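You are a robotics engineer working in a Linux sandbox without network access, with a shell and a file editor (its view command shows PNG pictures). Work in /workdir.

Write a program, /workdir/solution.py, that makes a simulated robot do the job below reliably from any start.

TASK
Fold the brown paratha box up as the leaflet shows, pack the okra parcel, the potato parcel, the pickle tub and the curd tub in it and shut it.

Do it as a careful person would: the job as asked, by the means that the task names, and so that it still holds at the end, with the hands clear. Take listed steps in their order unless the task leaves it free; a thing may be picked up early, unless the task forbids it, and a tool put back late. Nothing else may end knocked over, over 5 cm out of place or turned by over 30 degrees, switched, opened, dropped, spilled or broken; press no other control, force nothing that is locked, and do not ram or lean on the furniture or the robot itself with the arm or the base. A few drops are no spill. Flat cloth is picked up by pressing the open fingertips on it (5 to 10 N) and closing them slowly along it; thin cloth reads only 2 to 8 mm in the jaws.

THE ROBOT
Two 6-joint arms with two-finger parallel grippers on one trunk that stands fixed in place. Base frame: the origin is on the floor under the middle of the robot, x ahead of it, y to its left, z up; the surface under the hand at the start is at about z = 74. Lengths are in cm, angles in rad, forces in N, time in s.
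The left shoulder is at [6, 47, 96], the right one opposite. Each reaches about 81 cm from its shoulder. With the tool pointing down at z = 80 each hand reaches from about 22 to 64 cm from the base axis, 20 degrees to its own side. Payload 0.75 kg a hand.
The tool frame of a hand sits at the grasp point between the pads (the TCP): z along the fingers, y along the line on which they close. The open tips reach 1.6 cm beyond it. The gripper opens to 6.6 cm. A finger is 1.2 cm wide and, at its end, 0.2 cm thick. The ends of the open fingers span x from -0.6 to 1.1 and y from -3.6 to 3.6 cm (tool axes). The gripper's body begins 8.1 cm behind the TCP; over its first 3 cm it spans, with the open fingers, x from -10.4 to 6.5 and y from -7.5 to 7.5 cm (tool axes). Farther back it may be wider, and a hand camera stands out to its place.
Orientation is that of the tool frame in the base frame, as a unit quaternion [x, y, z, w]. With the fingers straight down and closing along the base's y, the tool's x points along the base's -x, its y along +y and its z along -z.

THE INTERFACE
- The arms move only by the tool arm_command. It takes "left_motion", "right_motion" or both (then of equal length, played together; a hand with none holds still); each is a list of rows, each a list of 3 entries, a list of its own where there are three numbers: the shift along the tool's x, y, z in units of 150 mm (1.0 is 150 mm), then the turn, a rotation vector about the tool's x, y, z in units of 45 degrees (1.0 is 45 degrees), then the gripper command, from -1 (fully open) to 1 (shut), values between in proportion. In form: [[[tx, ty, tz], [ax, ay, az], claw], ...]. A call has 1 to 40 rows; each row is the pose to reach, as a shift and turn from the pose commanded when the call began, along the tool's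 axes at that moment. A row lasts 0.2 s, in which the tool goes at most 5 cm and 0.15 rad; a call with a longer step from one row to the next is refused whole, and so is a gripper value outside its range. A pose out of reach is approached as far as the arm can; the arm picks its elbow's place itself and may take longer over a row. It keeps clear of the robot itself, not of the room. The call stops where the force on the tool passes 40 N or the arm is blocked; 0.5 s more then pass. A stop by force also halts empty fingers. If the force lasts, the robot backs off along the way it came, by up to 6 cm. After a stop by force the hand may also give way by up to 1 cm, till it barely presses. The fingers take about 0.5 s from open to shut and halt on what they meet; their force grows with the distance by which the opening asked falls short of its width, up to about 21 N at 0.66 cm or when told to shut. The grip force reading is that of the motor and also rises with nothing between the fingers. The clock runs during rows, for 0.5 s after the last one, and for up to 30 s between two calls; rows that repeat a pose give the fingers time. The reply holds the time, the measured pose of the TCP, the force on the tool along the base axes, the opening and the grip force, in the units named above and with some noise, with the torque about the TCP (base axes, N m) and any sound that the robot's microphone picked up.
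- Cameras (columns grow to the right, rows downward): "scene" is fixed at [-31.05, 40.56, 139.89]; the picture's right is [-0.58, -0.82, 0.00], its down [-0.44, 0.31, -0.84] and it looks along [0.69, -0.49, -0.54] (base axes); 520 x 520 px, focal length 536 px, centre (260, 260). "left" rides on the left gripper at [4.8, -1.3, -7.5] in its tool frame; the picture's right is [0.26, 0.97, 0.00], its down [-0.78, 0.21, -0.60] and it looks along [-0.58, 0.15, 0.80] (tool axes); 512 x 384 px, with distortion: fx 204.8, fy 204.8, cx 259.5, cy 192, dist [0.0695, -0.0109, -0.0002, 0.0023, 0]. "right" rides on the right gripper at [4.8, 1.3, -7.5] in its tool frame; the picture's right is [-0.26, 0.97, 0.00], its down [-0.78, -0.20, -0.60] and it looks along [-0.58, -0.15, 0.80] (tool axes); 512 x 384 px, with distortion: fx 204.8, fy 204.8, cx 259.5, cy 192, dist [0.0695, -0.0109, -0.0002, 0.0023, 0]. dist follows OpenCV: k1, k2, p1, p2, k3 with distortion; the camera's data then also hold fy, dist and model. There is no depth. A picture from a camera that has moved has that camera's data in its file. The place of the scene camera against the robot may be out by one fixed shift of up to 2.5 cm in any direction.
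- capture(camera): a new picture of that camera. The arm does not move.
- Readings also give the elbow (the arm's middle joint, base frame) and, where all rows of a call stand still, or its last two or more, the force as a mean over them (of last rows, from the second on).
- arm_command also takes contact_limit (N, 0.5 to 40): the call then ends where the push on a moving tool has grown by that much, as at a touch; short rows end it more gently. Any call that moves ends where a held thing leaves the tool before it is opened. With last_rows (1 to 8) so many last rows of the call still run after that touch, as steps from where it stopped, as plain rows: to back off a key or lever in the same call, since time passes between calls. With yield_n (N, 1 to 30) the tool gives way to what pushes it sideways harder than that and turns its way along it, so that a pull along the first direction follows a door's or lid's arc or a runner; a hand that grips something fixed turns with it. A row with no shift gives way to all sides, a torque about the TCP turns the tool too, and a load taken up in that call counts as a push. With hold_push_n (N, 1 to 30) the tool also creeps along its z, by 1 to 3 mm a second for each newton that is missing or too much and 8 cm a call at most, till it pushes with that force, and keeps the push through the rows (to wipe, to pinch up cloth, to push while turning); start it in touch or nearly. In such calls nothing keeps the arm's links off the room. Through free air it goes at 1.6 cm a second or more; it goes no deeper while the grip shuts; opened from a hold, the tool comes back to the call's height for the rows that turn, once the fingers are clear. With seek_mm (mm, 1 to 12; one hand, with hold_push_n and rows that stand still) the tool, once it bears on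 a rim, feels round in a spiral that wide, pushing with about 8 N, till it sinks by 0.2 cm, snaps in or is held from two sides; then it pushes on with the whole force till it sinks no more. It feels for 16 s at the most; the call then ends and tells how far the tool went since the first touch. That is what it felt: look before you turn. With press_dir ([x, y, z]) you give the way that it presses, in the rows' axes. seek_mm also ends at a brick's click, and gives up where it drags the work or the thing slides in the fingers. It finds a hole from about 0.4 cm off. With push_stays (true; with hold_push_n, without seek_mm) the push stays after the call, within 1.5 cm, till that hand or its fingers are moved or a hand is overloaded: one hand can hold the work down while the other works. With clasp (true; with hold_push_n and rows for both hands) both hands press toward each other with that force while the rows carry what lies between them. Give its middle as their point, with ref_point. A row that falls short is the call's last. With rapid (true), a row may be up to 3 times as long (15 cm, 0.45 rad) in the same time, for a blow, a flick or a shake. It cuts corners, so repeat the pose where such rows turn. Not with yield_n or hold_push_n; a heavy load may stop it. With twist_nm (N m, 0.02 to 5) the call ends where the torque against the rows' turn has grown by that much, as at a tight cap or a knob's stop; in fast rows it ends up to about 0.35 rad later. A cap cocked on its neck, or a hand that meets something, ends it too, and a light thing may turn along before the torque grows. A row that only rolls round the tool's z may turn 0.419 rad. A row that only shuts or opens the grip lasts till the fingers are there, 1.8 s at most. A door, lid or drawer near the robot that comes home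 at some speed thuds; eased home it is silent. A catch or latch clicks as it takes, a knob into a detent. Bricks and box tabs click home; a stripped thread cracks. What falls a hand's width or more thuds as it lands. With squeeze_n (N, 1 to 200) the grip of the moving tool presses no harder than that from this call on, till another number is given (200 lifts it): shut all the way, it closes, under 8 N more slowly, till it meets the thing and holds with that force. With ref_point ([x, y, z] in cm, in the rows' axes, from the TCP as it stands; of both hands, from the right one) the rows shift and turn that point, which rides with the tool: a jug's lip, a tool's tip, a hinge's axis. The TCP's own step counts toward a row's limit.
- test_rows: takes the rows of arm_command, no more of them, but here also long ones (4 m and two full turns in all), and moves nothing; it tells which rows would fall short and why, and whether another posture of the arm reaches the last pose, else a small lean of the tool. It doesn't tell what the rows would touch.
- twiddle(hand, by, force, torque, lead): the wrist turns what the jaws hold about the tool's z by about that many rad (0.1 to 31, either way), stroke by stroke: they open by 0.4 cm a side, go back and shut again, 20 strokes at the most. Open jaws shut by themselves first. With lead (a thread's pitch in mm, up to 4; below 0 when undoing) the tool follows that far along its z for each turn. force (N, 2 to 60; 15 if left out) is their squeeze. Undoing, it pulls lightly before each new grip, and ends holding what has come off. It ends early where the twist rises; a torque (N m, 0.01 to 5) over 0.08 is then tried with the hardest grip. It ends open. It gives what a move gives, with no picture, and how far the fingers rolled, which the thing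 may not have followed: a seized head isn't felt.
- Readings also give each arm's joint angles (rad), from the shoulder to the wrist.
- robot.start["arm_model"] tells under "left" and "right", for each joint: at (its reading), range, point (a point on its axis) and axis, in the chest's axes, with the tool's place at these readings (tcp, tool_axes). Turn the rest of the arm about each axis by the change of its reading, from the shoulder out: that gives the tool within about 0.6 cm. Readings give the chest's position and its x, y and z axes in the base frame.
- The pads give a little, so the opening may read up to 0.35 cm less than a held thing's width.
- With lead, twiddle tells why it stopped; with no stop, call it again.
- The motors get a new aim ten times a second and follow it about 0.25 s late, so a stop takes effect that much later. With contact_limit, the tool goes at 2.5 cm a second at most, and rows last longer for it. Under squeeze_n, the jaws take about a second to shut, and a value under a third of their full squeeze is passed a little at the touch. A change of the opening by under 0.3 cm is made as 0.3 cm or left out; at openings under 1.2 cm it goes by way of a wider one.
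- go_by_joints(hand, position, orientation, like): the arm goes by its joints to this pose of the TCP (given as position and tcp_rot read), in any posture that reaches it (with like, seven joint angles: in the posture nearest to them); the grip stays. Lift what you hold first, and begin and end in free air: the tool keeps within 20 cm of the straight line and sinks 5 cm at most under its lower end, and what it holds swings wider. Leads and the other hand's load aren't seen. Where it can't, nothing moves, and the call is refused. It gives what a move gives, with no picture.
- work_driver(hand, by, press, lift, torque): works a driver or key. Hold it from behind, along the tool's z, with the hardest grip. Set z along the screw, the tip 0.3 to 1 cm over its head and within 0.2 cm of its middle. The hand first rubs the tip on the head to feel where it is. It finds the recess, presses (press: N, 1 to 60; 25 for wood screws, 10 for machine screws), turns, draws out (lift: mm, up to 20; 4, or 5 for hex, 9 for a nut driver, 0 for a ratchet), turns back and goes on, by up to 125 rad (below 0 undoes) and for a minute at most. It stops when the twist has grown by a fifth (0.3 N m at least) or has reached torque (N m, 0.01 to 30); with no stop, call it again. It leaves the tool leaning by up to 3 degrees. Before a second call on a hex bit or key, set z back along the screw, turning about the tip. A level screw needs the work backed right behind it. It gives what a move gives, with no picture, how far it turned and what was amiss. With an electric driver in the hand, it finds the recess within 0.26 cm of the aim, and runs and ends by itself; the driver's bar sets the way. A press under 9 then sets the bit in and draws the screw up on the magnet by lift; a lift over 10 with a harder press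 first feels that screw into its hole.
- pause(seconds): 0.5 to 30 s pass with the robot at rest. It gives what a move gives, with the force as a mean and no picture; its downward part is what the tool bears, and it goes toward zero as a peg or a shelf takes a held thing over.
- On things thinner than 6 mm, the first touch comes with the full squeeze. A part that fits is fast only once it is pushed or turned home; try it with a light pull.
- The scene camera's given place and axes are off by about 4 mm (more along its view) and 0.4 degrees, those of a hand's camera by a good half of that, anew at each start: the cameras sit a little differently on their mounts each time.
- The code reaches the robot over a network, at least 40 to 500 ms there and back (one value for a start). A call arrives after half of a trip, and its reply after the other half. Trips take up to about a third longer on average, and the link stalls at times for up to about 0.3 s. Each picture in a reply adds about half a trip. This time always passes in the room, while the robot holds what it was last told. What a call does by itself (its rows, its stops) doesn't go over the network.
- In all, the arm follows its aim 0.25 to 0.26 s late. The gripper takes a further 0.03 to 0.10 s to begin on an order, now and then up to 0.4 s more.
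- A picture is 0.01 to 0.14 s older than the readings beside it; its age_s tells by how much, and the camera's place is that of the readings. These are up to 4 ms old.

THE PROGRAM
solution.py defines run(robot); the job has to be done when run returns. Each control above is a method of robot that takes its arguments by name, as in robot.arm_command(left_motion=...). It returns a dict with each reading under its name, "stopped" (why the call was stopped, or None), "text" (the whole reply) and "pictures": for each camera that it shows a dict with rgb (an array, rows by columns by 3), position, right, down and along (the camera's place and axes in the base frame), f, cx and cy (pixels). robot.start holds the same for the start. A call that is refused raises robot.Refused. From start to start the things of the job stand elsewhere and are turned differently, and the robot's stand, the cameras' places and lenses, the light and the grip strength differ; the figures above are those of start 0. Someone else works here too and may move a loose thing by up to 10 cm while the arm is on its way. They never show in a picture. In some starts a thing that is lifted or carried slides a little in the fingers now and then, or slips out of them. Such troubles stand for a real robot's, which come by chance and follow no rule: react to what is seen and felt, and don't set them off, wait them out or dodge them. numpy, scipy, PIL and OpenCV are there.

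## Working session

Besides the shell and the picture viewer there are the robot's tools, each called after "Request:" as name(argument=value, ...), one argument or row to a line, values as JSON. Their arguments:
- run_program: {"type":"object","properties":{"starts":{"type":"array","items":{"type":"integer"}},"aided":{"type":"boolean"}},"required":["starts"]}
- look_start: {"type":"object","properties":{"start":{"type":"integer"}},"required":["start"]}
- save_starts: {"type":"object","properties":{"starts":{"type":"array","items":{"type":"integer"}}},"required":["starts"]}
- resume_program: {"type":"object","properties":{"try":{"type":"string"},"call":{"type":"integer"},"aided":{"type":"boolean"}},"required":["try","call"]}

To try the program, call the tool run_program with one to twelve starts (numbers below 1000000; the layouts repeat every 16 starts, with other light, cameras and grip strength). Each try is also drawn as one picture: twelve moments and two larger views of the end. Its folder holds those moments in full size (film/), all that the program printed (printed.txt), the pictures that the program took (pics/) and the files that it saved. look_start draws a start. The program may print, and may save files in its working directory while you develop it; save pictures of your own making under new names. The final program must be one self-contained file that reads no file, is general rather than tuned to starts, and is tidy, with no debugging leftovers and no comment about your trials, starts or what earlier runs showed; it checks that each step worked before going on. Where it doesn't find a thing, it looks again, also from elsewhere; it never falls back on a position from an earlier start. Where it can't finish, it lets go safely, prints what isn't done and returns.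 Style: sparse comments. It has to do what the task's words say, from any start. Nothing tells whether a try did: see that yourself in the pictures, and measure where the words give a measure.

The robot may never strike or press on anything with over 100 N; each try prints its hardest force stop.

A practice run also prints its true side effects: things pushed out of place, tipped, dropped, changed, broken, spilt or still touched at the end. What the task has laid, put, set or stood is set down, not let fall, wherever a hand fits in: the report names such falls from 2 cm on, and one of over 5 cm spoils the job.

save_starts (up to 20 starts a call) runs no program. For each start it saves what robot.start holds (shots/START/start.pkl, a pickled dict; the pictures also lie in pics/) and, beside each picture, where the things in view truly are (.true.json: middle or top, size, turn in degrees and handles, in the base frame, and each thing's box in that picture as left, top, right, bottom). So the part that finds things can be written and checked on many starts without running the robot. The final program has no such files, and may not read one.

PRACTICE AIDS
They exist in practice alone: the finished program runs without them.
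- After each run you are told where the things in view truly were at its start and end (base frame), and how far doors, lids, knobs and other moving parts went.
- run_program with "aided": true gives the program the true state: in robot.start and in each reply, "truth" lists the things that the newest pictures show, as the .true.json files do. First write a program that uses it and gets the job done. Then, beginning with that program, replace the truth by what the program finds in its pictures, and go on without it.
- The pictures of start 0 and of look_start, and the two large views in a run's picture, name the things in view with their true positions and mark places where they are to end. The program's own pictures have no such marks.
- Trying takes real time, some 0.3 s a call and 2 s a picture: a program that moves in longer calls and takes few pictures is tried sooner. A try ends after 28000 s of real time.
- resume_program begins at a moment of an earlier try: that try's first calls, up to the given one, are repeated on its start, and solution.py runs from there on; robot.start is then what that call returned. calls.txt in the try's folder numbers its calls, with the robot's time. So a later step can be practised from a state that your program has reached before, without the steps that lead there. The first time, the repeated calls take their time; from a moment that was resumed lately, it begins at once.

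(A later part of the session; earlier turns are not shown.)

Request:
run_program(
  starts=[300,301,302,303,304,305,306,307,308,309,310,311],
)

```text
start 300: the program ran to its end; ended at 1475 s after 945 calls; force stops 0; side effects: none; picture: runs/093_start300/film.png
truly, at the start (base frame, cm): brown paratha box middle [27.9, -10.0, 74.1], turned 164.0 degrees; okra parcel middle [41.0, 19.6, 75.6], turned 84.0 degrees; brown paratha box inside top [27.9, -10.1, 74.2], turned 164.0 degrees; potato parcel middle [41.7, 26.4, 75.6], turned 86.0 degrees; pickle tub middle [28.7, 20.5, 75.8], turned 85.0 degrees; curd tub middle [29.4, 27.7, 75.8], turned 85.0 degrees; order tray middle [36.6, 23.4, 74.6], turned 85.0 degrees; brown paratha box front wall middle [31.3, 2.1, 74.1], turned to -0.0 degrees (shut 90.0, open 0.0); brown paratha box wall top middle [32.1, 4.9, 74.1], turned to -0.0 degrees (shut 90.0, open 0.0); brown paratha box inner wall middle [32.8, 7.6, 74.1], turned to -0.0 degrees (shut 90.0, open 0.0); brown paratha box right front ear middle [19.6, 5.5, 74.1], turned to -0.0 degrees (shut 90.0, open 0.0); brown paratha box right side middle [16.1, -6.6, 74.1], turned to -0.0 degrees (shut 90.0, open 0.0); brown paratha box left front ear middle [43.1, -1.1, 74.1], turned to -0.0 degrees (shut 90.0, open 0.0); brown paratha box left side middle [39.6, -13.3, 74.1], turned to 0.0 degrees (shut 90.0, open 0.0); brown paratha box back wall middle [24.5, -22.1, 74.1], turned to -0.0 degrees (shut 90.0, open 0.0); brown paratha box left back ear middle [36.2, -25.3, 74.1], turned to 0.0 degrees (shut 90.0, open 0.0)
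truly, at the end (base frame, cm): brown paratha box inside top [33.0, -20.3, 74.2], turned -160.0 degrees; brown paratha box right back ear middle [29.9, -31.7, 76.7], turned to 89.5 degrees (shut 90.0, open 0.0); order tray middle [36.6, 23.4, 74.6], turned 85.0 degrees; brown paratha box back wall middle [36.4, -29.6, 76.7], turned to 87.8 degrees (shut 90.0, open 0.0); brown paratha box right lid wing middle [24.6, -23.5, 77.0], turned to 96.7 degrees (shut 90.0, open 0.0); brown paratha box right side middle [23.9, -23.5, 76.7], turned to 89.5 degrees (shut 90.0, open 0.0); brown paratha box lid middle [33.1, -20.7, 79.1], turned to 93.3 degrees (shut 90.0, open 0.0); brown paratha box left side middle [42.0, -16.8, 76.7], turned to 89.6 degrees (shut 90.0, open 0.0)
truly, parts that move: brown paratha box front wall turns from 90 (shut) to 0 (open) degrees: -0 at the start, -1.8 to 90.5 on the way, 89.5 at the end; brown paratha box wall top turns from 90 (shut) to 0 (open) degrees: -0 at the start, -0.7 to 88.9 on the way, 86.4 at the end; brown paratha box inner wall turns from 90 (shut) to 0 (open) degrees: -0 at the start, -0 to 155.6 on the way, 92.8 at the end; brown paratha box right front ear turns from 90 (shut) to 0 (open) degrees: -0 at the start, -78 to 134.2 on the way, 89.6 at the end; brown paratha box right side turns from 90 (shut) to 0 (open) degrees: -0 at the start, -0 to 165.1 on the way, 89.5 at the end; brown paratha box left front ear turns from 90 (shut) to 0 (open) degrees: -0 at the start, -60.2 to 137.3 on the way, 89.6 at the end; brown paratha box left side turns from 90 (shut) to 0 (open) degrees: 0 at the start, 0 to 158 on the way, 89.6 at the end; brown paratha box back wall turns from 90 (shut) to 0 (open) degrees: -0 at the start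, -1.3 to 90.5 on the way, 87.8 at the end
The box is folded, packed and shut.

start 301: the program ran to its end; ended at 1341 s after 882 calls; force stops 0; side effects: none; picture: runs/093_start301/film.png
truly, at the start (base frame, cm): brown paratha box middle [39.3, -15.7, 74.1], turned -170.0 degrees; okra parcel middle [36.0, 13.5, 75.7], turned -9.0 degrees; brown paratha box inside top [39.3, -15.8, 74.2], turned -170.0 degrees; potato parcel middle [42.7, 12.6, 75.7], turned -7.0 degrees; pickle tub middle [37.4, 25.7, 75.8], turned -8.0 degrees; curd tub middle [44.6, 24.8, 75.8], turned -8.0 degrees; order tray middle [40.0, 17.8, 74.8], turned -8.0 degrees; brown paratha box right front ear middle [25.2, -5.2, 74.1], turned to -0.0 degrees (shut 90.0, open 0.0); brown paratha box front wall middle [37.2, -3.3, 74.1], turned to 0.1 degrees (shut 90.0, open 0.0); brown paratha box wall top middle [36.7, -0.5, 74.1], turned to -0.1 degrees (shut 90.0, open 0.0); brown paratha box inner wall middle [36.3, 2.3, 74.1], turned to -0.1 degrees (shut 90.0, open 0.0); brown paratha box right side middle [27.3, -17.7, 74.1], turned to -0.0 degrees (shut 90.0, open 0.0); brown paratha box left front ear middle [49.2, -1.2, 74.1], turned to -0.0 degrees (shut 90.0, open 0.0); brown paratha box right back ear middle [29.4, -30.0, 74.1], turned to -0.0 degrees (shut 90.0, open 0.0); brown paratha box left side middle [51.3, -13.7, 74.1], turned to 0.0 degrees (shut 90.0, open 0.0); brown paratha box back wall middle [41.4, -28.1, 74.1], turned to 0.0 degrees (shut 90.0, open 0.0)
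truly, at the end (base frame, cm): brown paratha box inside top [32.4, -21.8, 74.2], turned -160.0 degrees; brown paratha box right back ear middle [29.2, -33.1, 76.7], turned to 89.6 degrees (shut 90.0, open 0.0); brown paratha box back wall middle [35.8, -31.1, 76.7], turned to 87.7 degrees (shut 90.0, open 0.0); order tray middle [39.0, 17.3, 74.6], turned -12.0 degrees; brown paratha box right lid wing middle [23.9, -24.9, 77.1], turned to 93.8 degrees (shut 90.0, open 0.0); brown paratha box right side middle [23.3, -24.9, 76.7], turned to 89.3 degrees (shut 90.0, open 0.0); brown paratha box lid middle [32.6, -22.2, 79.2], turned to 92.8 degrees (shut 90.0, open 0.0); brown paratha box left side middle [41.4, -18.4, 76.7], turned to 89.6 degrees (shut 90.0, open 0.0)
truly, parts that move: brown paratha box right front ear turns from 90 (shut) to 0 (open) degrees: -0 at the start, -73.6 to 135.4 on the way, 89.6 at the end; brown paratha box front wall turns from 90 (shut) to 0 (open) degrees: 0.1 at the start, -0.2 to 90.5 on the way, 89.5 at the end; brown paratha box wall top turns from 90 (shut) to 0 (open) degrees: -0.1 at the start, -0.5 to 88.1 on the way, 85.7 at the end; brown paratha box inner wall turns from 90 (shut) to 0 (open) degrees: -0.1 at the start, -0.2 to 150.9 on the way, 93.5 at the end; brown paratha box right side turns from 90 (shut) to 0 (open) degrees: -0 at the start, -0 to 163.6 on the way, 89.3 at the end; brown paratha box left front ear turns from 90 (shut) to 0 (open) degrees: -0 at the start, -80.8 to 124.4 on the way, 89.6 at the end; brown paratha box right back ear turns from 90 (shut) to 0 (open) degrees: -0 at the start, -37 to 172 on the way, 89.6 at the end; brown paratha box left side turns from 90 (shut) to 0 (open) degrees: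 0 at the start, 0 to 164 on the way, 89.6 at the end
The box is folded, packed and shut.

start 302: the program ran to its end; ended at 1330 s after 864 calls; force stops 2, the hardest at 40 N; side effects: none; picture: runs/093_start302/film.png
truly, at the start (base frame, cm): brown paratha box middle [33.2, -23.1, 74.1], turned -172.0 degrees; okra parcel middle [40.9, 16.9, 75.6], turned -87.0 degrees; brown paratha box inside top [33.2, -23.3, 74.2], turned -172.0 degrees; potato parcel middle [41.4, 10.2, 75.6], turned -85.0 degrees; pickle tub middle [53.2, 18.0, 75.8], turned -86.0 degrees; curd tub middle [53.7, 10.8, 75.8], turned -86.0 degrees; brown paratha box left side middle [45.3, -21.4, 74.1], turned to 0.0 degrees (shut 90.0, open 0.0); brown paratha box front wall middle [31.4, -10.7, 74.1], turned to -0.0 degrees (shut 90.0, open 0.0); brown paratha box left front ear middle [43.4, -8.9, 74.1], turned to -0.0 degrees (shut 90.0, open 0.0); brown paratha box wall top middle [31.0, -7.9, 74.1], turned to -0.0 degrees (shut 90.0, open 0.0); brown paratha box back wall middle [35.0, -35.6, 74.1], turned to -0.0 degrees (shut 90.0, open 0.0); brown paratha box right side middle [21.1, -24.9, 74.1], turned to 0.0 degrees (shut 90.0, open 0.0); brown paratha box left back ear middle [47.0, -33.8, 74.1], turned to 0.0 degrees (shut 90.0, open 0.0); brown paratha box inner wall middle [30.6, -5.1, 74.1], turned to -0.0 degrees (shut 90.0, open 0.0); order tray middle [45.9, 13.9, 74.6], turned -86.0 degrees; brown paratha box right front ear middle [19.3, -12.4, 74.1], turned to -0.0 degrees (shut 90.0, open 0.0)
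truly, at the end (base frame, cm): brown paratha box inside top [33.1, -20.8, 74.2], turned -158.0 degrees; brown paratha box right back ear middle [30.3, -32.3, 76.7], turned to 89.5 degrees (shut 90.0, open 0.0); brown paratha box back wall middle [36.7, -30.1, 76.7], turned to 87.7 degrees (shut 90.0, open 0.0); brown paratha box right lid wing middle [24.7, -24.3, 77.2], turned to 95.7 degrees (shut 90.0, open 0.0); brown paratha box right side middle [24.1, -24.3, 76.7], turned to 89.3 degrees (shut 90.0, open 0.0); okra tiffin tier middle [42.3, 62.5, 76.4], turned -90.0 degrees; brown paratha box lid middle [33.2, -21.3, 79.3], turned to 92.5 degrees (shut 90.0, open 0.0); order tray middle [45.9, 13.9, 74.6], turned -86.0 degrees; tiffin lid middle [54.6, 60.5, 75.3], turned -90.0 degrees; brown paratha box left side middle [41.9, -17.2, 76.7], turned to 89.9 degrees (shut 90.0, open 0.0)
truly, parts that move: brown paratha box left side turns from 90 (shut) to 0 (open) degrees: 0 at the start, 0 to 165.3 on the way, 89.9 at the end; brown paratha box front wall turns from 90 (shut) to 0 (open) degrees: -0 at the start, -1.6 to 90.5 on the way, 89.5 at the end; brown paratha box left front ear turns from 90 (shut) to 0 (open) degrees: -0 at the start, -79.6 to 132.2 on the way, 89.6 at the end; brown paratha box wall top turns from 90 (shut) to 0 (open) degrees: -0 at the start, -0.7 to 88.4 on the way, 85.7 at the end; brown paratha box back wall turns from 90 (shut) to 0 (open) degrees: -0 at the start, -1.5 to 90.5 on the way, 87.7 at the end; brown paratha box right side turns from 90 (shut) to 0 (open) degrees: 0 at the start, 0 to 165 on the way, 89.3 at the end; brown paratha box left back ear turns from 90 (shut) to 0 (open) degrees: 0 at the start, -82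 to 172 on the way, 89.5 at the end; brown paratha box inner wall turns from 90 (shut) to 0 (open) degrees: -0 at the start, -0.1 to 149.6 on the way, 93.5 at the end
The box is folded, packed and shut.

start 303: the program ran to its end; ended at 1476 s after 898 calls; force stops 0; side effects: none; picture: runs/093_start303/film.png
truly, at the start (base frame, cm): brown paratha box middle [35.1, -20.5, 74.1], turned -175.0 degrees; okra parcel middle [49.2, 15.7, 75.6], turned 96.0 degrees; brown paratha box inside top [35.1, -20.6, 74.2], turned -175.0 degrees; potato parcel middle [48.3, 22.5, 75.6], turned 98.0 degrees; pickle tub middle [37.0, 14.0, 75.8], turned 97.0 degrees; curd tub middle [36.1, 21.1, 75.8], turned 97.0 degrees; order tray middle [44.0, 18.5, 74.6], turned 97.0 degrees; brown paratha box front wall middle [34.1, -7.9, 74.1], turned to -0.0 degrees (shut 90.0, open 0.0); brown paratha box wall top middle [33.8, -5.1, 74.1], turned to -0.0 degrees (shut 90.0, open 0.0); brown paratha box inner wall middle [33.6, -2.3, 74.1], turned to -0.0 degrees (shut 90.0, open 0.0); brown paratha box right front ear middle [21.9, -8.9, 74.1], turned to -0.0 degrees (shut 90.0, open 0.0); brown paratha box left front ear middle [46.2, -6.9, 74.1], turned to -0.0 degrees (shut 90.0, open 0.0); brown paratha box right side middle [22.9, -21.5, 74.1], turned to 0.0 degrees (shut 90.0, open 0.0); brown paratha box left side middle [47.3, -19.5, 74.1], turned to 0.0 degrees (shut 90.0, open 0.0); brown paratha box back wall middle [36.1, -33.0, 74.1], turned to -0.0 degrees (shut 90.0, open 0.0); brown paratha box right back ear middle [24.0, -33.9, 74.1], turned to 0.0 degrees (shut 90.0, open 0.0)
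truly, at the end (base frame, cm): brown paratha box middle [33.8, -22.4, 74.1], turned -160.0 degrees; brown paratha box inside top [33.9, -22.5, 74.2], turned -160.0 degrees; brown paratha box right back ear middle [30.8, -33.9, 76.7], turned to 89.5 degrees (shut 90.0, open 0.0); brown paratha box back wall middle [37.3, -31.8, 76.7], turned to 87.8 degrees (shut 90.0, open 0.0); order tray middle [44.0, 18.5, 74.6], turned 97.0 degrees; brown paratha box right lid wing middle [25.4, -25.7, 77.1], turned to 96.1 degrees (shut 90.0, open 0.0); brown paratha box right side middle [24.8, -25.7, 76.7], turned to 89.3 degrees (shut 90.0, open 0.0); brown paratha box lid middle [34.0, -22.9, 79.2], turned to 93.0 degrees (shut 90.0, open 0.0); brown paratha box left side middle [42.9, -19.0, 76.7], turned to 89.5 degrees (shut 90.0, open 0.0)
truly, parts that move: brown paratha box front wall turns from 90 (shut) to 0 (open) degrees: -0 at the start, -2.6 to 90.5 on the way, 89.5 at the end; brown paratha box wall top turns from 90 (shut) to 0 (open) degrees: -0 at the start, -0.5 to 88.2 on the way, 85.8 at the end; brown paratha box inner wall turns from 90 (shut) to 0 (open) degrees: -0 at the start, -0.1 to 143.7 on the way, 93.4 at the end; brown paratha box right front ear turns from 90 (shut) to 0 (open) degrees: -0 at the start, -74.5 to 137.9 on the way, 89.6 at the end; brown paratha box left front ear turns from 90 (shut) to 0 (open) degrees: -0 at the start, -75.9 to 130 on the way, 89.6 at the end; brown paratha box right side turns from 90 (shut) to 0 (open) degrees: 0 at the start, 0 to 163.5 on the way, 89.3 at the end; brown paratha box left side turns from 90 (shut) to 0 (open) degrees: 0 at the start, 0 to 164.7 on the way, 89.5 at the end; brown paratha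 box back wall turns from 90 (shut) to 0 (open) degrees: -0 at the start, -1 to 90.5 on the way, 87.8 at the end
The box is folded, packed and shut.

start 304: the program ran to its end; ended at 1565 s after 947 calls; force stops 4, the hardest at 40 N; side effects: none; picture: runs/093_start304/film.png
truly, at the start (base frame, cm): brown paratha box middle [30.2, -18.8, 74.1], turned 143.0 degrees; okra parcel middle [43.9, 25.2, 75.6], turned -124.0 degrees; brown paratha box inside top [30.2, -18.9, 74.2], turned 143.0 degrees; potato parcel middle [40.2, 19.5, 75.6], turned -122.0 degrees; pickle tub middle [54.4, 18.8, 75.8], turned -123.0 degrees; curd tub middle [50.5, 12.7, 75.8], turned -123.0 degrees; brown paratha box front wall middle [37.8, -8.8, 74.1], turned to -0.0 degrees (shut 90.0, open 0.0); brown paratha box wall top middle [39.5, -6.5, 74.1], turned to -0.0 degrees (shut 90.0, open 0.0); brown paratha box inner wall middle [41.1, -4.3, 74.1], turned to -0.0 degrees (shut 90.0, open 0.0); brown paratha box right front ear middle [28.1, -1.4, 74.1], turned to -0.0 degrees (shut 90.0, open 0.0); brown paratha box right side middle [20.4, -11.5, 74.1], turned to 0.0 degrees (shut 90.0, open 0.0); brown paratha box left front ear middle [47.6, -16.0, 74.1], turned to -0.0 degrees (shut 90.0, open 0.0); order tray middle [46.1, 19.8, 74.6], turned -123.0 degrees; brown paratha box left side middle [40.0, -26.2, 74.1], turned to -0.0 degrees (shut 90.0, open 0.0); brown paratha box back wall middle [22.7, -28.9, 74.1], turned to -0.0 degrees (shut 90.0, open 0.0); brown paratha box left back ear middle [32.5, -36.1, 74.1], turned to 0.0 degrees (shut 90.0, open 0.0)
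truly, at the end (base frame, cm): brown paratha box middle [34.2, -25.5, 74.1], turned -161.0 degrees; brown paratha box inside top [34.3, -25.6, 74.2], turned -161.0 degrees; brown paratha box right back ear middle [31.0, -36.9, 76.7], turned to 89.5 degrees (shut 90.0, open 0.0); brown paratha box back wall middle [37.5, -35.0, 76.7], turned to 87.8 degrees (shut 90.0, open 0.0); brown paratha box right lid wing middle [25.8, -28.7, 77.0], turned to 95.9 degrees (shut 90.0, open 0.0); brown paratha box right side middle [25.1, -28.7, 76.7], turned to 89.4 degrees (shut 90.0, open 0.0); brown paratha box lid middle [34.4, -26.0, 79.1], turned to 93.3 degrees (shut 90.0, open 0.0); order tray middle [46.1, 19.8, 74.6], turned -123.0 degrees; brown paratha box left side middle [43.3, -22.3, 76.7], turned to 89.4 degrees (shut 90.0, open 0.0); brown paratha box wall top middle [31.0, -16.3, 79.3], turned to 85.3 degrees (shut 90.0, open 0.0); brown paratha box inner wall middle [31.1, -16.6, 76.8], turned to 93.9 degrees (shut 90.0, open 0.0); brown paratha box front wall middle [30.9, -16.1, 76.7], turned to 89.5 degrees (shut 90.0, open 0.0); okra tiffin tier middle [37.3, 72.5, 76.4], turned -90.0 degrees
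truly, parts that move: brown paratha box front wall turns from 90 (shut) to 0 (open) degrees: -0 at the start, -2.5 to 90.5 on the way, 89.5 at the end; brown paratha box wall top turns from 90 (shut) to 0 (open) degrees: -0 at the start, -0.9 to 87.7 on the way, 85.3 at the end; brown paratha box inner wall turns from 90 (shut) to 0 (open) degrees: -0 at the start, -0.1 to 148.8 on the way, 93.9 at the end; brown paratha box right front ear turns from 90 (shut) to 0 (open) degrees: -0 at the start, -74.4 to 130.8 on the way, 89.6 at the end; brown paratha box right side turns from 90 (shut) to 0 (open) degrees: 0 at the start, 0 to 163.7 on the way, 89.4 at the end; brown paratha box left front ear turns from 90 (shut) to 0 (open) degrees: -0 at the start, -76 to 131.3 on the way, 89.6 at the end; brown paratha box left side turns from 90 (shut) to 0 (open) degrees: -0 at the start, -0 to 164.7 on the way, 89.4 at the end; brown paratha box back wall turns from 90 (shut) to 0 (open) degrees: -0 at the start, -1.2 to 87.8 on the way, 87.8 at the end
The box is folded, packed and shut.

start 305: the program ran to its end; ended at 1644 s after 908 calls; force stops 0; side effects: none; picture: runs/093_start305/film.png
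truly, at the start (base frame, cm): brown paratha box middle [32.5, -30.1, 74.1], turned -174.0 degrees; okra parcel middle [46.1, 9.2, 75.6], turned 133.0 degrees; brown paratha box inside top [32.6, -30.2, 74.2], turned -174.0 degrees; potato parcel middle [41.4, 14.1, 75.6], turned 135.0 degrees; pickle tub middle [37.4, 0.5, 75.8], turned 134.0 degrees; curd tub middle [32.4, 5.7, 75.8], turned 134.0 degrees; brown paratha box left front ear middle [43.3, -16.3, 74.1], turned to -0.0 degrees (shut 90.0, open 0.0); brown paratha box left side middle [44.7, -28.8, 74.1], turned to 0.0 degrees (shut 90.0, open 0.0); brown paratha box front wall middle [31.2, -17.6, 74.1], turned to -0.0 degrees (shut 90.0, open 0.0); brown paratha box wall top middle [30.9, -14.8, 74.1], turned to -0.0 degrees (shut 90.0, open 0.0); brown paratha box inner wall middle [30.6, -12.0, 74.1], turned to -0.0 degrees (shut 90.0, open 0.0); leaflet middle [65.2, -33.4, 87.3], turned -88.0 degrees; order tray middle [40.3, 8.3, 74.6], turned 134.0 degrees; brown paratha box left back ear middle [45.9, -41.3, 74.1], turned to 0.0 degrees (shut 90.0, open 0.0); brown paratha box back wall middle [33.9, -42.6, 74.1], turned to -0.0 degrees (shut 90.0, open 0.0); brown paratha box right front ear middle [19.1, -18.8, 74.1], turned to -0.0 degrees (shut 90.0, open 0.0)
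truly, at the end (base frame, cm): brown paratha box inside top [33.6, -22.5, 74.2], turned -159.0 degrees; brown paratha box right back ear middle [30.6, -34.0, 76.7], turned to 89.6 degrees (shut 90.0, open 0.0); brown paratha box back wall middle [37.1, -31.8, 76.7], turned to 87.7 degrees (shut 90.0, open 0.0); brown paratha box right lid wing middle [25.2, -25.8, 77.1], turned to 95.9 degrees (shut 90.0, open 0.0); brown paratha box right side middle [24.6, -25.8, 76.7], turned to 89.3 degrees (shut 90.0, open 0.0); brown paratha box lid middle [33.8, -23.0, 79.2], turned to 92.7 degrees (shut 90.0, open 0.0); order tray middle [40.3, 8.4, 74.6], turned 133.0 degrees; brown paratha box left side middle [42.6, -19.0, 76.7], turned to 89.8 degrees (shut 90.0, open 0.0); leaflet middle [65.2, -33.4, 87.3], turned -88.0 degrees
truly, parts that move: brown paratha box left front ear turns from 90 (shut) to 0 (open) degrees: -0 at the start, -79.4 to 132.9 on the way, 89.6 at the end; brown paratha box left side turns from 90 (shut) to 0 (open) degrees: 0 at the start, 0 to 165.2 on the way, 89.8 at the end; brown paratha box front wall turns from 90 (shut) to 0 (open) degrees: -0 at the start, -2.9 to 90.5 on the way, 89.5 at the end; brown paratha box wall top turns from 90 (shut) to 0 (open) degrees: -0 at the start, -0.5 to 88 on the way, 85.5 at the end; brown paratha box inner wall turns from 90 (shut) to 0 (open) degrees: -0 at the start, -0.1 to 146.6 on the way, 93.7 at the end; brown paratha box left back ear turns from 90 (shut) to 0 (open) degrees: 0 at the start, -82 to 172 on the way, 89.5 at the end; brown paratha box back wall turns from 90 (shut) to 0 (open) degrees: -0 at the start, -1.1 to 90.5 on the way, 87.7 at the end; brown paratha box right front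 ear turns from 90 (shut) to 0 (open) degrees: -0 at the start, -73.4 to 123.2 on the way, 89.6 at the end
The box is folded, packed and shut.

start 306: the program ran to its end; ended at 1547 s after 881 calls; force stops 2, the hardest at 42 N; side effects: none; picture: runs/093_start306/film.png
truly, at the start (base frame, cm): brown paratha box middle [34.7, -37.1, 74.1], turned -177.0 degrees; okra parcel middle [44.2, 1.4, 75.6], turned 99.0 degrees; brown paratha box inside top [34.7, -37.2, 74.2], turned -177.0 degrees; potato parcel middle [43.0, 8.1, 75.6], turned 101.0 degrees; pickle tub middle [32.1, -1.0, 75.8], turned 100.0 degrees; curd tub middle [30.8, 6.1, 75.8], turned 100.0 degrees; brown paratha box front wall middle [34.0, -24.6, 74.1], turned to -0.0 degrees (shut 90.0, open 0.0); brown paratha box wall top middle [33.9, -21.7, 74.1], turned to -0.0 degrees (shut 90.0, open 0.0); brown paratha box inner wall middle [33.7, -18.9, 74.1], turned to -0.0 degrees (shut 90.0, open 0.0); brown paratha box left front ear middle [46.2, -23.8, 74.1], turned to -0.0 degrees (shut 90.0, open 0.0); brown paratha box left side middle [46.9, -36.5, 74.1], turned to 0.0 degrees (shut 90.0, open 0.0); brown paratha box right side middle [22.5, -37.8, 74.1], turned to 0.0 degrees (shut 90.0, open 0.0); order tray middle [38.9, 3.9, 74.6], turned 100.0 degrees; brown paratha box back wall middle [35.4, -49.7, 74.1], turned to -0.0 degrees (shut 90.0, open 0.0); leaflet middle [64.8, -30.0, 87.3], turned -89.0 degrees; brown paratha box left back ear middle [47.6, -48.9, 74.1], turned to 0.0 degrees (shut 90.0, open 0.0)
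truly, at the end (base frame, cm): brown paratha box inside top [32.4, -19.0, 74.2], turned -161.0 degrees; brown paratha box back wall middle [35.6, -28.4, 76.7], turned to 87.7 degrees (shut 90.0, open 0.0); brown paratha box right lid wing middle [23.9, -22.0, 77.1], turned to 95.4 degrees (shut 90.0, open 0.0); brown paratha box right side middle [23.3, -22.0, 76.7], turned to 89.3 degrees (shut 90.0, open 0.0); brown paratha box lid middle [32.5, -19.4, 79.2], turned to 92.8 degrees (shut 90.0, open 0.0)
truly, parts that move: brown paratha box front wall turns from 90 (shut) to 0 (open) degrees: -0 at the start, -2.6 to 90.5 on the way, 89.5 at the end; brown paratha box wall top turns from 90 (shut) to 0 (open) degrees: -0 at the start, -0.4 to 88.8 on the way, 86.2 at the end; brown paratha box inner wall turns from 90 (shut) to 0 (open) degrees: -0 at the start, -0.1 to 150.9 on the way, 92.9 at the end; brown paratha box left front ear turns from 90 (shut) to 0 (open) degrees: -0 at the start, -80.6 to 128.6 on the way, 89.6 at the end; brown paratha box left side turns from 90 (shut) to 0 (open) degrees: 0 at the start, 0 to 166.8 on the way, 89.9 at the end; brown paratha box right side turns from 90 (shut) to 0 (open) degrees: 0 at the start, 0 to 165.7 on the way, 89.3 at the end; brown paratha box back wall turns from 90 (shut) to 0 (open) degrees: -0 at the start, -0.9 to 90.5 on the way, 87.7 at the end; brown paratha box left back ear turns from 90 (shut) to 0 (open) degrees: 0 at the start, -81.9 to 172 on the way, 89.5 at the end
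The box is folded, packed and shut.

start 307: the program ran to its end; ended at 1026 s after 669 calls; force stops 2, the hardest at 60 N; side effects: none; picture: runs/093_start307/film.png
truly, at the start (base frame, cm): brown paratha box middle [36.3, -29.7, 74.1], turned -166.0 degrees; okra parcel middle [37.1, 1.5, 75.6], turned 24.0 degrees; brown paratha box inside top [36.4, -29.8, 74.2], turned -166.0 degrees; potato parcel middle [43.2, 4.3, 75.6], turned 26.0 degrees; pickle tub middle [31.7, 12.6, 75.8], turned 25.0 degrees; curd tub middle [38.3, 15.6, 75.8], turned 25.0 degrees; brown paratha box back wall middle [39.3, -41.9, 74.1], turned to -0.0 degrees (shut 90.0, open 0.0); brown paratha box left side middle [48.2, -26.8, 74.1], turned to 0.0 degrees (shut 90.0, open 0.0); brown paratha box left back ear middle [51.1, -39.0, 74.1], turned to 0.0 degrees (shut 90.0, open 0.0); leaflet middle [65.5, -32.9, 87.3], turned -85.0 degrees; brown paratha box right side middle [24.5, -32.5, 74.1], turned to 0.0 degrees (shut 90.0, open 0.0); order tray middle [38.1, 7.3, 74.6], turned 25.0 degrees; brown paratha box front wall middle [33.4, -17.4, 74.1], turned to -0.0 degrees (shut 90.0, open 0.0); brown paratha box right back ear middle [27.4, -44.7, 74.1], turned to 0.0 degrees (shut 90.0, open 0.0); brown paratha box left front ear middle [45.2, -14.5, 74.1], turned to -0.0 degrees (shut 90.0, open 0.0); brown paratha box wall top middle [32.7, -14.7, 74.1], turned to -0.0 degrees (shut 90.0, open 0.0)
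truly, at the end (base frame, cm): brown paratha box middle [33.5, -19.6, 74.1], turned 159.0 degrees; okra parcel middle [37.2, 2.5, 75.6], turned 24.0 degrees; brown paratha box inside top [33.4, -19.7, 74.2], turned 159.0 degrees; potato parcel middle [43.4, 5.3, 75.6], turned 26.0 degrees; pickle tub middle [31.9, 13.6, 75.8], turned 25.0 degrees; curd tub middle [38.4, 16.6, 75.8], turned 25.0 degrees; brown paratha box left lid wing middle [32.7, -46.2, 76.2], turned to 97.8 degrees (shut 90.0, open 0.0); brown paratha box lid middle [24.4, -42.6, 74.1], turned to 0.2 degrees (shut 90.0, open 0.0); brown paratha box back wall middle [28.9, -31.3, 74.1], turned to -0.3 degrees (shut 90.0, open 0.0); brown paratha box left back ear middle [36.1, -32.0, 76.7], turned to 70.1 degrees (shut 90.0, open 0.0); brown paratha box lid flap middle [20.1, -53.6, 74.1], turned to 0.4 degrees (shut 90.0, open 0.0); brown paratha box right back ear middle [23.0, -27.0, 76.7], turned to 68.2 degrees (shut 90.0, open 0.0); brown paratha box left side middle [42.4, -23.1, 76.7], turned to 89.2 degrees (shut 90.0, open 0.0); brown paratha box right side middle [24.5, -16.0, 76.7], turned to 89.1 degrees (shut 90.0, open 0.0); brown paratha box inner wall middle [36.9, -10.7, 76.8], turned to 92.8 degrees (shut 90.0, open 0.0); brown paratha box left front ear middle [43.3, -12.9, 76.7], turned to 89.6 degrees (shut 90.0, open 0.0)
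truly, parts that move: brown paratha box back wall turns from 90 (shut) to 0 (open) degrees: -0 at the start, -1.5 to 1 on the way, -0.3 at the end; brown paratha box left side turns from 90 (shut) to 0 (open) degrees: 0 at the start, 0 to 166.4 on the way, 89.2 at the end; brown paratha box left back ear turns from 90 (shut) to 0 (open) degrees: 0 at the start, -82 to 135.7 on the way, 70.1 at the end; brown paratha box right side turns from 90 (shut) to 0 (open) degrees: 0 at the start, 0 to 161.2 on the way, 89.1 at the end; brown paratha box front wall turns from 90 (shut) to 0 (open) degrees: -0 at the start, -0.2 to 90.5 on the way, 89.5 at the end; brown paratha box right back ear turns from 90 (shut) to 0 (open) degrees: 0 at the start, -70.9 to 131 on the way, 68.2 at the end; brown paratha box left front ear turns from 90 (shut) to 0 (open) degrees: -0 at the start, -81.3 to 130.2 on the way, 89.6 at the end; brown paratha box wall top turns from 90 (shut) to 0 (open) degrees: -0 at the start, -0.1 to 88.1 on the way, 86.6 at the end
Stopped: could not fold the left lid wing
Not done: lid flaps, back ears, back wall, pack, shut

start 308: the program ran to its end; ended at 1545 s after 997 calls; force stops 4, the hardest at 41 N; side effects: none; picture: runs/093_start308/film.png
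truly, at the start (base frame, cm): brown paratha box middle [43.6, -25.6, 74.1], turned 175.0 degrees; okra parcel middle [63.8, 14.5, 75.6], turned 148.0 degrees; brown paratha box inside top [43.6, -25.7, 74.2], turned 175.0 degrees; potato parcel middle [58.0, 18.1, 75.6], turned 149.0 degrees; pickle tub middle [57.6, 3.9, 75.8], turned 149.0 degrees; curd tub middle [51.4, 7.7, 75.8], turned 149.0 degrees; dal tiffin tier middle [53.3, 75.5, 76.4], turned -90.0 degrees; okra tiffin tier middle [52.3, 62.5, 76.4], turned -90.0 degrees; brown paratha box right front ear middle [32.6, -11.9, 74.1], turned to -0.0 degrees (shut 90.0, open 0.0); brown paratha box right side middle [31.4, -24.5, 74.1], turned to 0.0 degrees (shut 90.0, open 0.0); brown paratha box front wall middle [44.7, -13.1, 74.1], turned to -0.0 degrees (shut 90.0, open 0.0); brown paratha box wall top middle [45.0, -10.3, 74.1], turned to -0.0 degrees (shut 90.0, open 0.0); brown paratha box inner wall middle [45.2, -7.5, 74.1], turned to -0.0 degrees (shut 90.0, open 0.0); brown paratha box right back ear middle [30.3, -37.0, 74.1], turned to 0.0 degrees (shut 90.0, open 0.0); tiffin lid middle [64.6, 60.5, 75.3], turned -90.0 degrees; brown paratha box back wall middle [42.5, -38.1, 74.1], turned to -0.0 degrees (shut 90.0, open 0.0)
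truly, at the end (base frame, cm): brown paratha box inside top [33.7, -20.7, 74.2], turned -161.0 degrees; brown paratha box right back ear middle [30.4, -32.1, 76.7], turned to 89.6 degrees (shut 90.0, open 0.0); brown paratha box back wall middle [37.0, -30.1, 76.7], turned to 87.8 degrees (shut 90.0, open 0.0); brown paratha box right lid wing middle [25.1, -23.9, 76.9], turned to 93.7 degrees (shut 90.0, open 0.0); brown paratha box right side middle [24.6, -23.8, 76.7], turned to 89.4 degrees (shut 90.0, open 0.0); brown paratha box lid middle [33.8, -21.1, 79.0], turned to 93.8 degrees (shut 90.0, open 0.0); brown paratha box left lid wing middle [42.3, -17.8, 76.9], turned to 95.3 degrees (shut 90.0, open 0.0); brown paratha box left side middle [42.7, -17.4, 76.7], turned to 90.2 degrees (shut 90.0, open 0.0)
truly, parts that move: brown paratha box right front ear turns from 90 (shut) to 0 (open) degrees: -0 at the start, -72.5 to 131.5 on the way, 89.6 at the end; brown paratha box right side turns from 90 (shut) to 0 (open) degrees: 0 at the start, 0 to 162.4 on the way, 89.4 at the end; brown paratha box front wall turns from 90 (shut) to 0 (open) degrees: -0 at the start, -0.2 to 90.5 on the way, 89.5 at the end; brown paratha box wall top turns from 90 (shut) to 0 (open) degrees: -0 at the start, -0.2 to 88.6 on the way, 86.1 at the end; brown paratha box inner wall turns from 90 (shut) to 0 (open) degrees: -0 at the start, -0.1 to 151.7 on the way, 93 at the end; brown paratha box right back ear turns from 90 (shut) to 0 (open) degrees: 0 at the start, -75.3 to 169.7 on the way, 89.6 at the end; brown paratha box back wall turns from 90 (shut) to 0 (open) degrees: -0 at the start, -1.2 to 90.5 on the way, 87.8 at the end; brown paratha box left front ear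 turns from 90 (shut) to 0 (open) degrees: -0 at the start, -79.2 to 132.1 on the way, 89.6 at the end
The box is folded, packed and shut.

start 309: the program ran to its end; ended at 1499 s after 973 calls; force stops 1, the hardest at 40 N; side effects: none; picture: runs/093_start309/film.png
truly, at the start (base frame, cm): brown paratha box middle [49.7, -27.2, 74.1], turned -171.0 degrees; okra parcel middle [58.0, 9.8, 75.6], turned 136.0 degrees; brown paratha box inside top [49.8, -27.4, 74.2], turned -171.0 degrees; potato parcel middle [53.0, 14.4, 75.6], turned 138.0 degrees; pickle tub middle [49.8, 0.6, 75.8], turned 137.0 degrees; curd tub middle [44.5, 5.5, 75.8], turned 137.0 degrees; brown paratha box right side middle [37.7, -29.2, 74.1], turned to 0.0 degrees (shut 90.0, open 0.0); brown paratha box right front ear middle [35.7, -16.7, 74.1], turned to -0.0 degrees (shut 90.0, open 0.0); brown paratha box front wall middle [47.7, -14.8, 74.1], turned to -0.0 degrees (shut 90.0, open 0.0); brown paratha box wall top middle [47.3, -12.0, 74.1], turned to -0.0 degrees (shut 90.0, open 0.0); brown paratha box right back ear middle [39.7, -41.5, 74.1], turned to 0.0 degrees (shut 90.0, open 0.0); brown paratha box inner wall middle [46.8, -9.3, 74.1], turned to -0.0 degrees (shut 90.0, open 0.0); brown paratha box back wall middle [51.7, -39.7, 74.1], turned to -0.0 degrees (shut 90.0, open 0.0); brown paratha box left side middle [61.8, -25.3, 74.1], turned to 0.0 degrees (shut 90.0, open 0.0); brown paratha box left front ear middle [59.8, -12.8, 74.1], turned to -0.0 degrees (shut 90.0, open 0.0); order tray middle [52.2, 8.6, 74.6], turned 137.0 degrees
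truly, at the end (base frame, cm): brown paratha box middle [33.3, -20.7, 74.1], turned -161.0 degrees; brown paratha box inside top [33.3, -20.8, 74.2], turned -161.0 degrees; brown paratha box right back ear middle [30.0, -32.2, 76.7], turned to 89.5 degrees (shut 90.0, open 0.0); brown paratha box back wall middle [36.6, -30.2, 76.7], turned to 87.8 degrees (shut 90.0, open 0.0); brown paratha box right lid wing middle [24.8, -23.9, 77.0], turned to 96.9 degrees (shut 90.0, open 0.0); brown paratha box right side middle [24.2, -23.9, 76.7], turned to 89.4 degrees (shut 90.0, open 0.0); brown paratha box lid middle [33.4, -21.2, 79.1], turned to 93.3 degrees (shut 90.0, open 0.0); okra tiffin tier middle [52.3, 62.5, 76.4], turned -90.0 degrees; brown paratha box left side middle [42.3, -17.5, 76.7], turned to 89.5 degrees (shut 90.0, open 0.0)
truly, parts that move: brown paratha box right side turns from 90 (shut) to 0 (open) degrees: 0 at the start, 0 to 163.5 on the way, 89.4 at the end; brown paratha box right front ear turns from 90 (shut) to 0 (open) degrees: -0 at the start, -73.8 to 131.2 on the way, 89.6 at the end; brown paratha box front wall turns from 90 (shut) to 0 (open) degrees: -0 at the start, -3.3 to 90.5 on the way, 89.5 at the end; brown paratha box wall top turns from 90 (shut) to 0 (open) degrees: -0 at the start, -0.1 to 88.6 on the way, 86.2 at the end; brown paratha box right back ear turns from 90 (shut) to 0 (open) degrees: 0 at the start, -78.5 to 172 on the way, 89.5 at the end; brown paratha box inner wall turns from 90 (shut) to 0 (open) degrees: -0 at the start, -0.2 to 152.6 on the way, 93 at the end; brown paratha box back wall turns from 90 (shut) to 0 (open) degrees: -0 at the start, -1.2 to 90.5 on the way, 87.8 at the end; brown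 paratha box left side turns from 90 (shut) to 0 (open) degrees: 0 at the start, -0.1 to 165.3 on the way, 89.5 at the end
The box is folded, packed and shut.

start 310: the program ran to its end; ended at 1587 s after 906 calls; force stops 3, the hardest at 44 N; side effects: none; picture: runs/093_start310/film.png
truly, at the start (base frame, cm): brown paratha box middle [38.6, -13.0, 74.1], turned 173.0 degrees; okra parcel middle [44.7, 30.8, 75.6], turned -138.0 degrees; brown paratha box inside top [38.6, -13.1, 74.2], turned 173.0 degrees; potato parcel middle [39.7, 26.2, 75.6], turned -136.0 degrees; pickle tub middle [53.2, 21.9, 75.8], turned -137.0 degrees; curd tub middle [47.9, 17.0, 75.8], turned -137.0 degrees; order tray middle [45.5, 25.0, 74.6], turned -137.0 degrees; brown paratha box front wall middle [40.1, -0.5, 74.1], turned to -0.0 degrees (shut 90.0, open 0.0); brown paratha box wall top middle [40.4, 2.3, 74.1], turned to -0.0 degrees (shut 90.0, open 0.0); brown paratha box right front ear middle [28.0, 1.0, 74.1], turned to -0.0 degrees (shut 90.0, open 0.0); brown paratha box right side middle [26.5, -11.6, 74.1], turned to 0.0 degrees (shut 90.0, open 0.0); brown paratha box inner wall middle [40.8, 5.1, 74.1], turned to -0.0 degrees (shut 90.0, open 0.0); brown paratha box left front ear middle [52.2, -1.9, 74.1], turned to -0.0 degrees (shut 90.0, open 0.0); brown paratha box left side middle [50.7, -14.5, 74.1], turned to 0.0 degrees (shut 90.0, open 0.0); brown paratha box back wall middle [37.1, -25.5, 74.1], turned to -0.0 degrees (shut 90.0, open 0.0); brown paratha box right back ear middle [25.0, -24.0, 74.1], turned to 0.0 degrees (shut 90.0, open 0.0)
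truly, at the end (base frame, cm): brown paratha box inside top [35.2, -24.0, 74.2], turned -164.0 degrees; brown paratha box right back ear middle [31.3, -35.2, 76.7], turned to 89.5 degrees (shut 90.0, open 0.0); brown paratha box back wall middle [38.0, -33.6, 76.7], turned to 87.8 degrees (shut 90.0, open 0.0); order tray middle [45.5, 25.0, 74.6], turned -137.0 degrees; brown paratha box right lid wing middle [26.5, -26.7, 77.0], turned to 94.9 degrees (shut 90.0, open 0.0); brown paratha box lid middle [35.3, -24.4, 79.1], turned to 93.4 degrees (shut 90.0, open 0.0); brown paratha box right side middle [25.9, -26.6, 76.7], turned to 89.4 degrees (shut 90.0, open 0.0); brown paratha box left side middle [44.4, -21.2, 76.7], turned to 89.7 degrees (shut 90.0, open 0.0); brown paratha box wall top middle [32.4, -14.6, 79.3], turned to 86.0 degrees (shut 90.0, open 0.0); brown paratha box lid flap middle [32.6, -15.2, 76.7], turned to 86.5 degrees (shut 90.0, open 0.0)
truly, parts that move: brown paratha box front wall turns from 90 (shut) to 0 (open) degrees: -0 at the start, -3.6 to 90.5 on the way, 89.5 at the end; brown paratha box wall top turns from 90 (shut) to 0 (open) degrees: -0 at the start, -0.1 to 88.5 on the way, 86 at the end; brown paratha box right front ear turns from 90 (shut) to 0 (open) degrees: -0 at the start, -75.3 to 133.1 on the way, 89.6 at the end; brown paratha box right side turns from 90 (shut) to 0 (open) degrees: 0 at the start, 0 to 164.2 on the way, 89.4 at the end; brown paratha box inner wall turns from 90 (shut) to 0 (open) degrees: -0 at the start, -0.1 to 150.7 on the way, 93.2 at the end; brown paratha box left front ear turns from 90 (shut) to 0 (open) degrees: -0 at the start, -81.2 to 134.4 on the way, 89.6 at the end; brown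 paratha box left side turns from 90 (shut) to 0 (open) degrees: 0 at the start, 0 to 165.8 on the way, 89.7 at the end; brown paratha box back wall turns from 90 (shut) to 0 (open) degrees: -0 at the start, -1.2 to 87.8 on the way, 87.8 at the end
The box is folded, packed and shut.

start 311: the program ran to its end; ended at 1456 s after 852 calls; force stops 1, the hardest at 40 N; side effects: none; picture: runs/093_start311/film.png
truly, at the start (base frame, cm): brown paratha box middle [33.8, -26.0, 74.1], turned 155.0 degrees; okra parcel middle [48.6, 15.2, 75.6], turned 179.0 degrees; brown paratha box inside top [33.8, -26.1, 74.2], turned 155.0 degrees; potato parcel middle [41.8, 15.3, 75.6], turned -179.0 degrees; pickle tub middle [48.7, 2.9, 75.8], turned 180.0 degrees; curd tub middle [41.5, 3.0, 75.8], turned 180.0 degrees; brown paratha box front wall middle [39.1, -14.6, 74.1], turned to -0.0 degrees (shut 90.0, open 0.0); brown paratha box wall top middle [40.3, -12.0, 74.1], turned to -0.0 degrees (shut 90.0, open 0.0); brown paratha box inner wall middle [41.5, -9.5, 74.1], turned to -0.0 degrees (shut 90.0, open 0.0); order tray middle [45.2, 10.5, 74.6], turned 180.0 degrees; brown paratha box left front ear middle [50.2, -19.6, 74.1], turned to -0.0 degrees (shut 90.0, open 0.0); brown paratha box right front ear middle [28.1, -9.4, 74.1], turned to -0.0 degrees (shut 90.0, open 0.0); brown paratha box left side middle [44.9, -31.1, 74.1], turned to -0.0 degrees (shut 90.0, open 0.0); brown paratha box right side middle [22.7, -20.9, 74.1], turned to 0.0 degrees (shut 90.0, open 0.0); brown paratha box back wall middle [28.5, -37.4, 74.1], turned to -0.0 degrees (shut 90.0, open 0.0); brown paratha box left back ear middle [39.6,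 -42.5, 74.1], turned to 0.0 degrees (shut 90.0, open 0.0)
truly, at the end (base frame, cm): brown paratha box inside top [32.8, -19.8, 74.2], turned -160.0 degrees; brown paratha box back wall middle [36.1, -29.1, 76.7], turned to 87.8 degrees (shut 90.0, open 0.0); okra tiffin tier middle [42.3, 62.5, 76.4], turned -90.0 degrees; brown paratha box right lid wing middle [24.3, -22.9, 77.1], turned to 97.1 degrees (shut 90.0, open 0.0); brown paratha box right side middle [23.7, -22.9, 76.7], turned to 89.3 degrees (shut 90.0, open 0.0); brown paratha box lid middle [32.9, -20.2, 79.2], turned to 92.8 degrees (shut 90.0, open 0.0); order tray middle [45.2, 10.5, 74.6], turned 180.0 degrees; tiffin lid middle [54.6, 60.5, 75.3], turned -90.0 degrees
truly, parts that move: brown paratha box front wall turns from 90 (shut) to 0 (open) degrees: -0 at the start, -1.7 to 90.5 on the way, 89.5 at the end; brown paratha box wall top turns from 90 (shut) to 0 (open) degrees: -0 at the start, -0.5 to 87.7 on the way, 85.7 at the end; brown paratha box inner wall turns from 90 (shut) to 0 (open) degrees: -0 at the start, -0.1 to 151.9 on the way, 93.5 at the end; brown paratha box left front ear turns from 90 (shut) to 0 (open) degrees: -0 at the start, -78.6 to 134 on the way, 89.6 at the end; brown paratha box right front ear turns from 90 (shut) to 0 (open) degrees: -0 at the start, -76.4 to 121.7 on the way, 89.6 at the end; brown paratha box left side turns from 90 (shut) to 0 (open) degrees: -0 at the start, -0 to 165.5 on the way, 89.3 at the end; brown paratha box right side turns from 90 (shut) to 0 (open) degrees: 0 at the start, 0 to 164.9 on the way, 89.3 at the end; brown paratha box back wall turns from 90 (shut) to 0 (open) degrees: -0 at the start, -1.4 to 90.5 on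 the way, 87.8 at the end
The box is folded, packed and shut.
```

```bash
cd /workdir; cat src/tail_pics.py; python3 src/tail_pics.py 093_start307 24; tail -130 runs/093_start307/calls.txt | awk '{printf "%s:%s:%s ", $1, $2, substr($4,1,1)}'; cat runs/093_start307/printed.txt
```

```text
import sys, glob, os
from PIL import Image, ImageDraw
d, n = sys.argv[1], int(sys.argv[2])
skip = int(sys.argv[3]) if len(sys.argv) > 3 else 0
fs = sorted(glob.glob("/workdir/runs/" + d + "/pics/*.png"), key=lambda f: int(os.path.basename(f).split("_")[0]))
fs = fs[len(fs) - n - skip:len(fs) - skip]
W, H = 512, 384
sheet = Image.new("RGB", (W * 4, H * ((len(fs) + 3) // 4)))
for i, f in enumerate(fs):
    im = Image.open(f).resize((W, H))
    ImageDraw.Draw(im).text((4, 4), os.path.basename(f), fill=(255, 255, 0))
    sheet.paste(im, (W * (i % 4), H * (i // 4)))
sheet.save("/workdir/v/" + (os.environ.get("OUT") or "m") + ".png")
540:857.0:a 541:859.3:a 542:859.4:c 543:861.2:a 544:862.2:a 545:863.2:a 546:864.1:a 547:864.9:a 548:865.7:a 549:866.5:a 550:867.4:a 551:868.7:a 552:871.2:a 553:873.5:a 554:874.7:a 555:878.5:a 556:878.7:c 557:880.7:a 558:880.8:c 559:882.6:a 560:883.9:a 561:884.7:a 562:885.8:a 563:886.8:a 564:889.0:a 565:890.6:a 566:892.4:a 567:893.8:a 568:895.7:a 569:896.5:a 570:897.9:a 571:900.4:a 572:902.4:a 573:904.1:a 574:905.7:a 575:912.1:a 576:914.5:a 577:915.9:a 578:921.8:a 579:922.6:g 580:923.5:g 581:923.6:c 582:925.7:a 583:925.8:c 584:927.8:a 585:929.0:a 586:929.9:a 587:931.0:a 588:932.1:a 589:933.6:a 590:935.5:a 591:937.0:a 592:938.4:a 593:939.9:a 594:942.0:a 595:944.5:a 596:946.2:a 597:947.8:a 598:948.7:a 599:950.2:a 600:952.1:g 601:952.9:a 602:953.8:a 603:954.6:a 604:956.4:g 605:957.4:a 606:958.2:a 607:959.1:a 608:960.9:g 609:961.7:a 610:962.5:a 611:963.4:a 612:965.2:g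 613:966.0:a 614:966.8:a 615:967.7:a 616:969.5:g 617:970.4:a 618:971.2:a 619:972.1:a 620:973.9:g 621:974.7:a 622:975.6:a 623:976.4:a 624:978.2:g 625:979.1:a 626:979.9:a 627:980.7:a 628:982.6:g 629:983.5:a 630:984.3:a 631:985.1:a 632:987.0:g 633:987.8:a 634:988.7:a 635:989.5:a 636:991.4:g 637:992.2:a 638:993.1:a 639:993.9:a 640:995.8:g 641:996.6:a 642:997.5:a 643:998.3:a 644:1000.1:g 645:1001.0:a 646:1001.8:a 647:1002.6:a 648:1004.5:g 649:1005.3:a 650:1006.2:a 651:1007.0:a 652:1008.8:g 653:1009.7:a 654:1010.5:a 655:1011.4:a 656:1013.2:g 657:1014.0:a 658:1014.9:a 659:1015.7:a 660:1017.5:g 661:1018.3:a 662:1019.2:a 663:1020.0:a 664:1021.8:g 665:1022.7:a 666:1023.5:a 667:1024.4:a 668:1025.2:a 669:1026.0:a Stopped: could not fold the left lid wing
Not done: lid flaps, back ears, back wall, pack, shut
```

Request:
save_starts(
  starts=[307],
)

```text
shots/307: start.pkl, pics/000_scene.true.json, pics/000_right.true.json, pics/000_left.true.json
```

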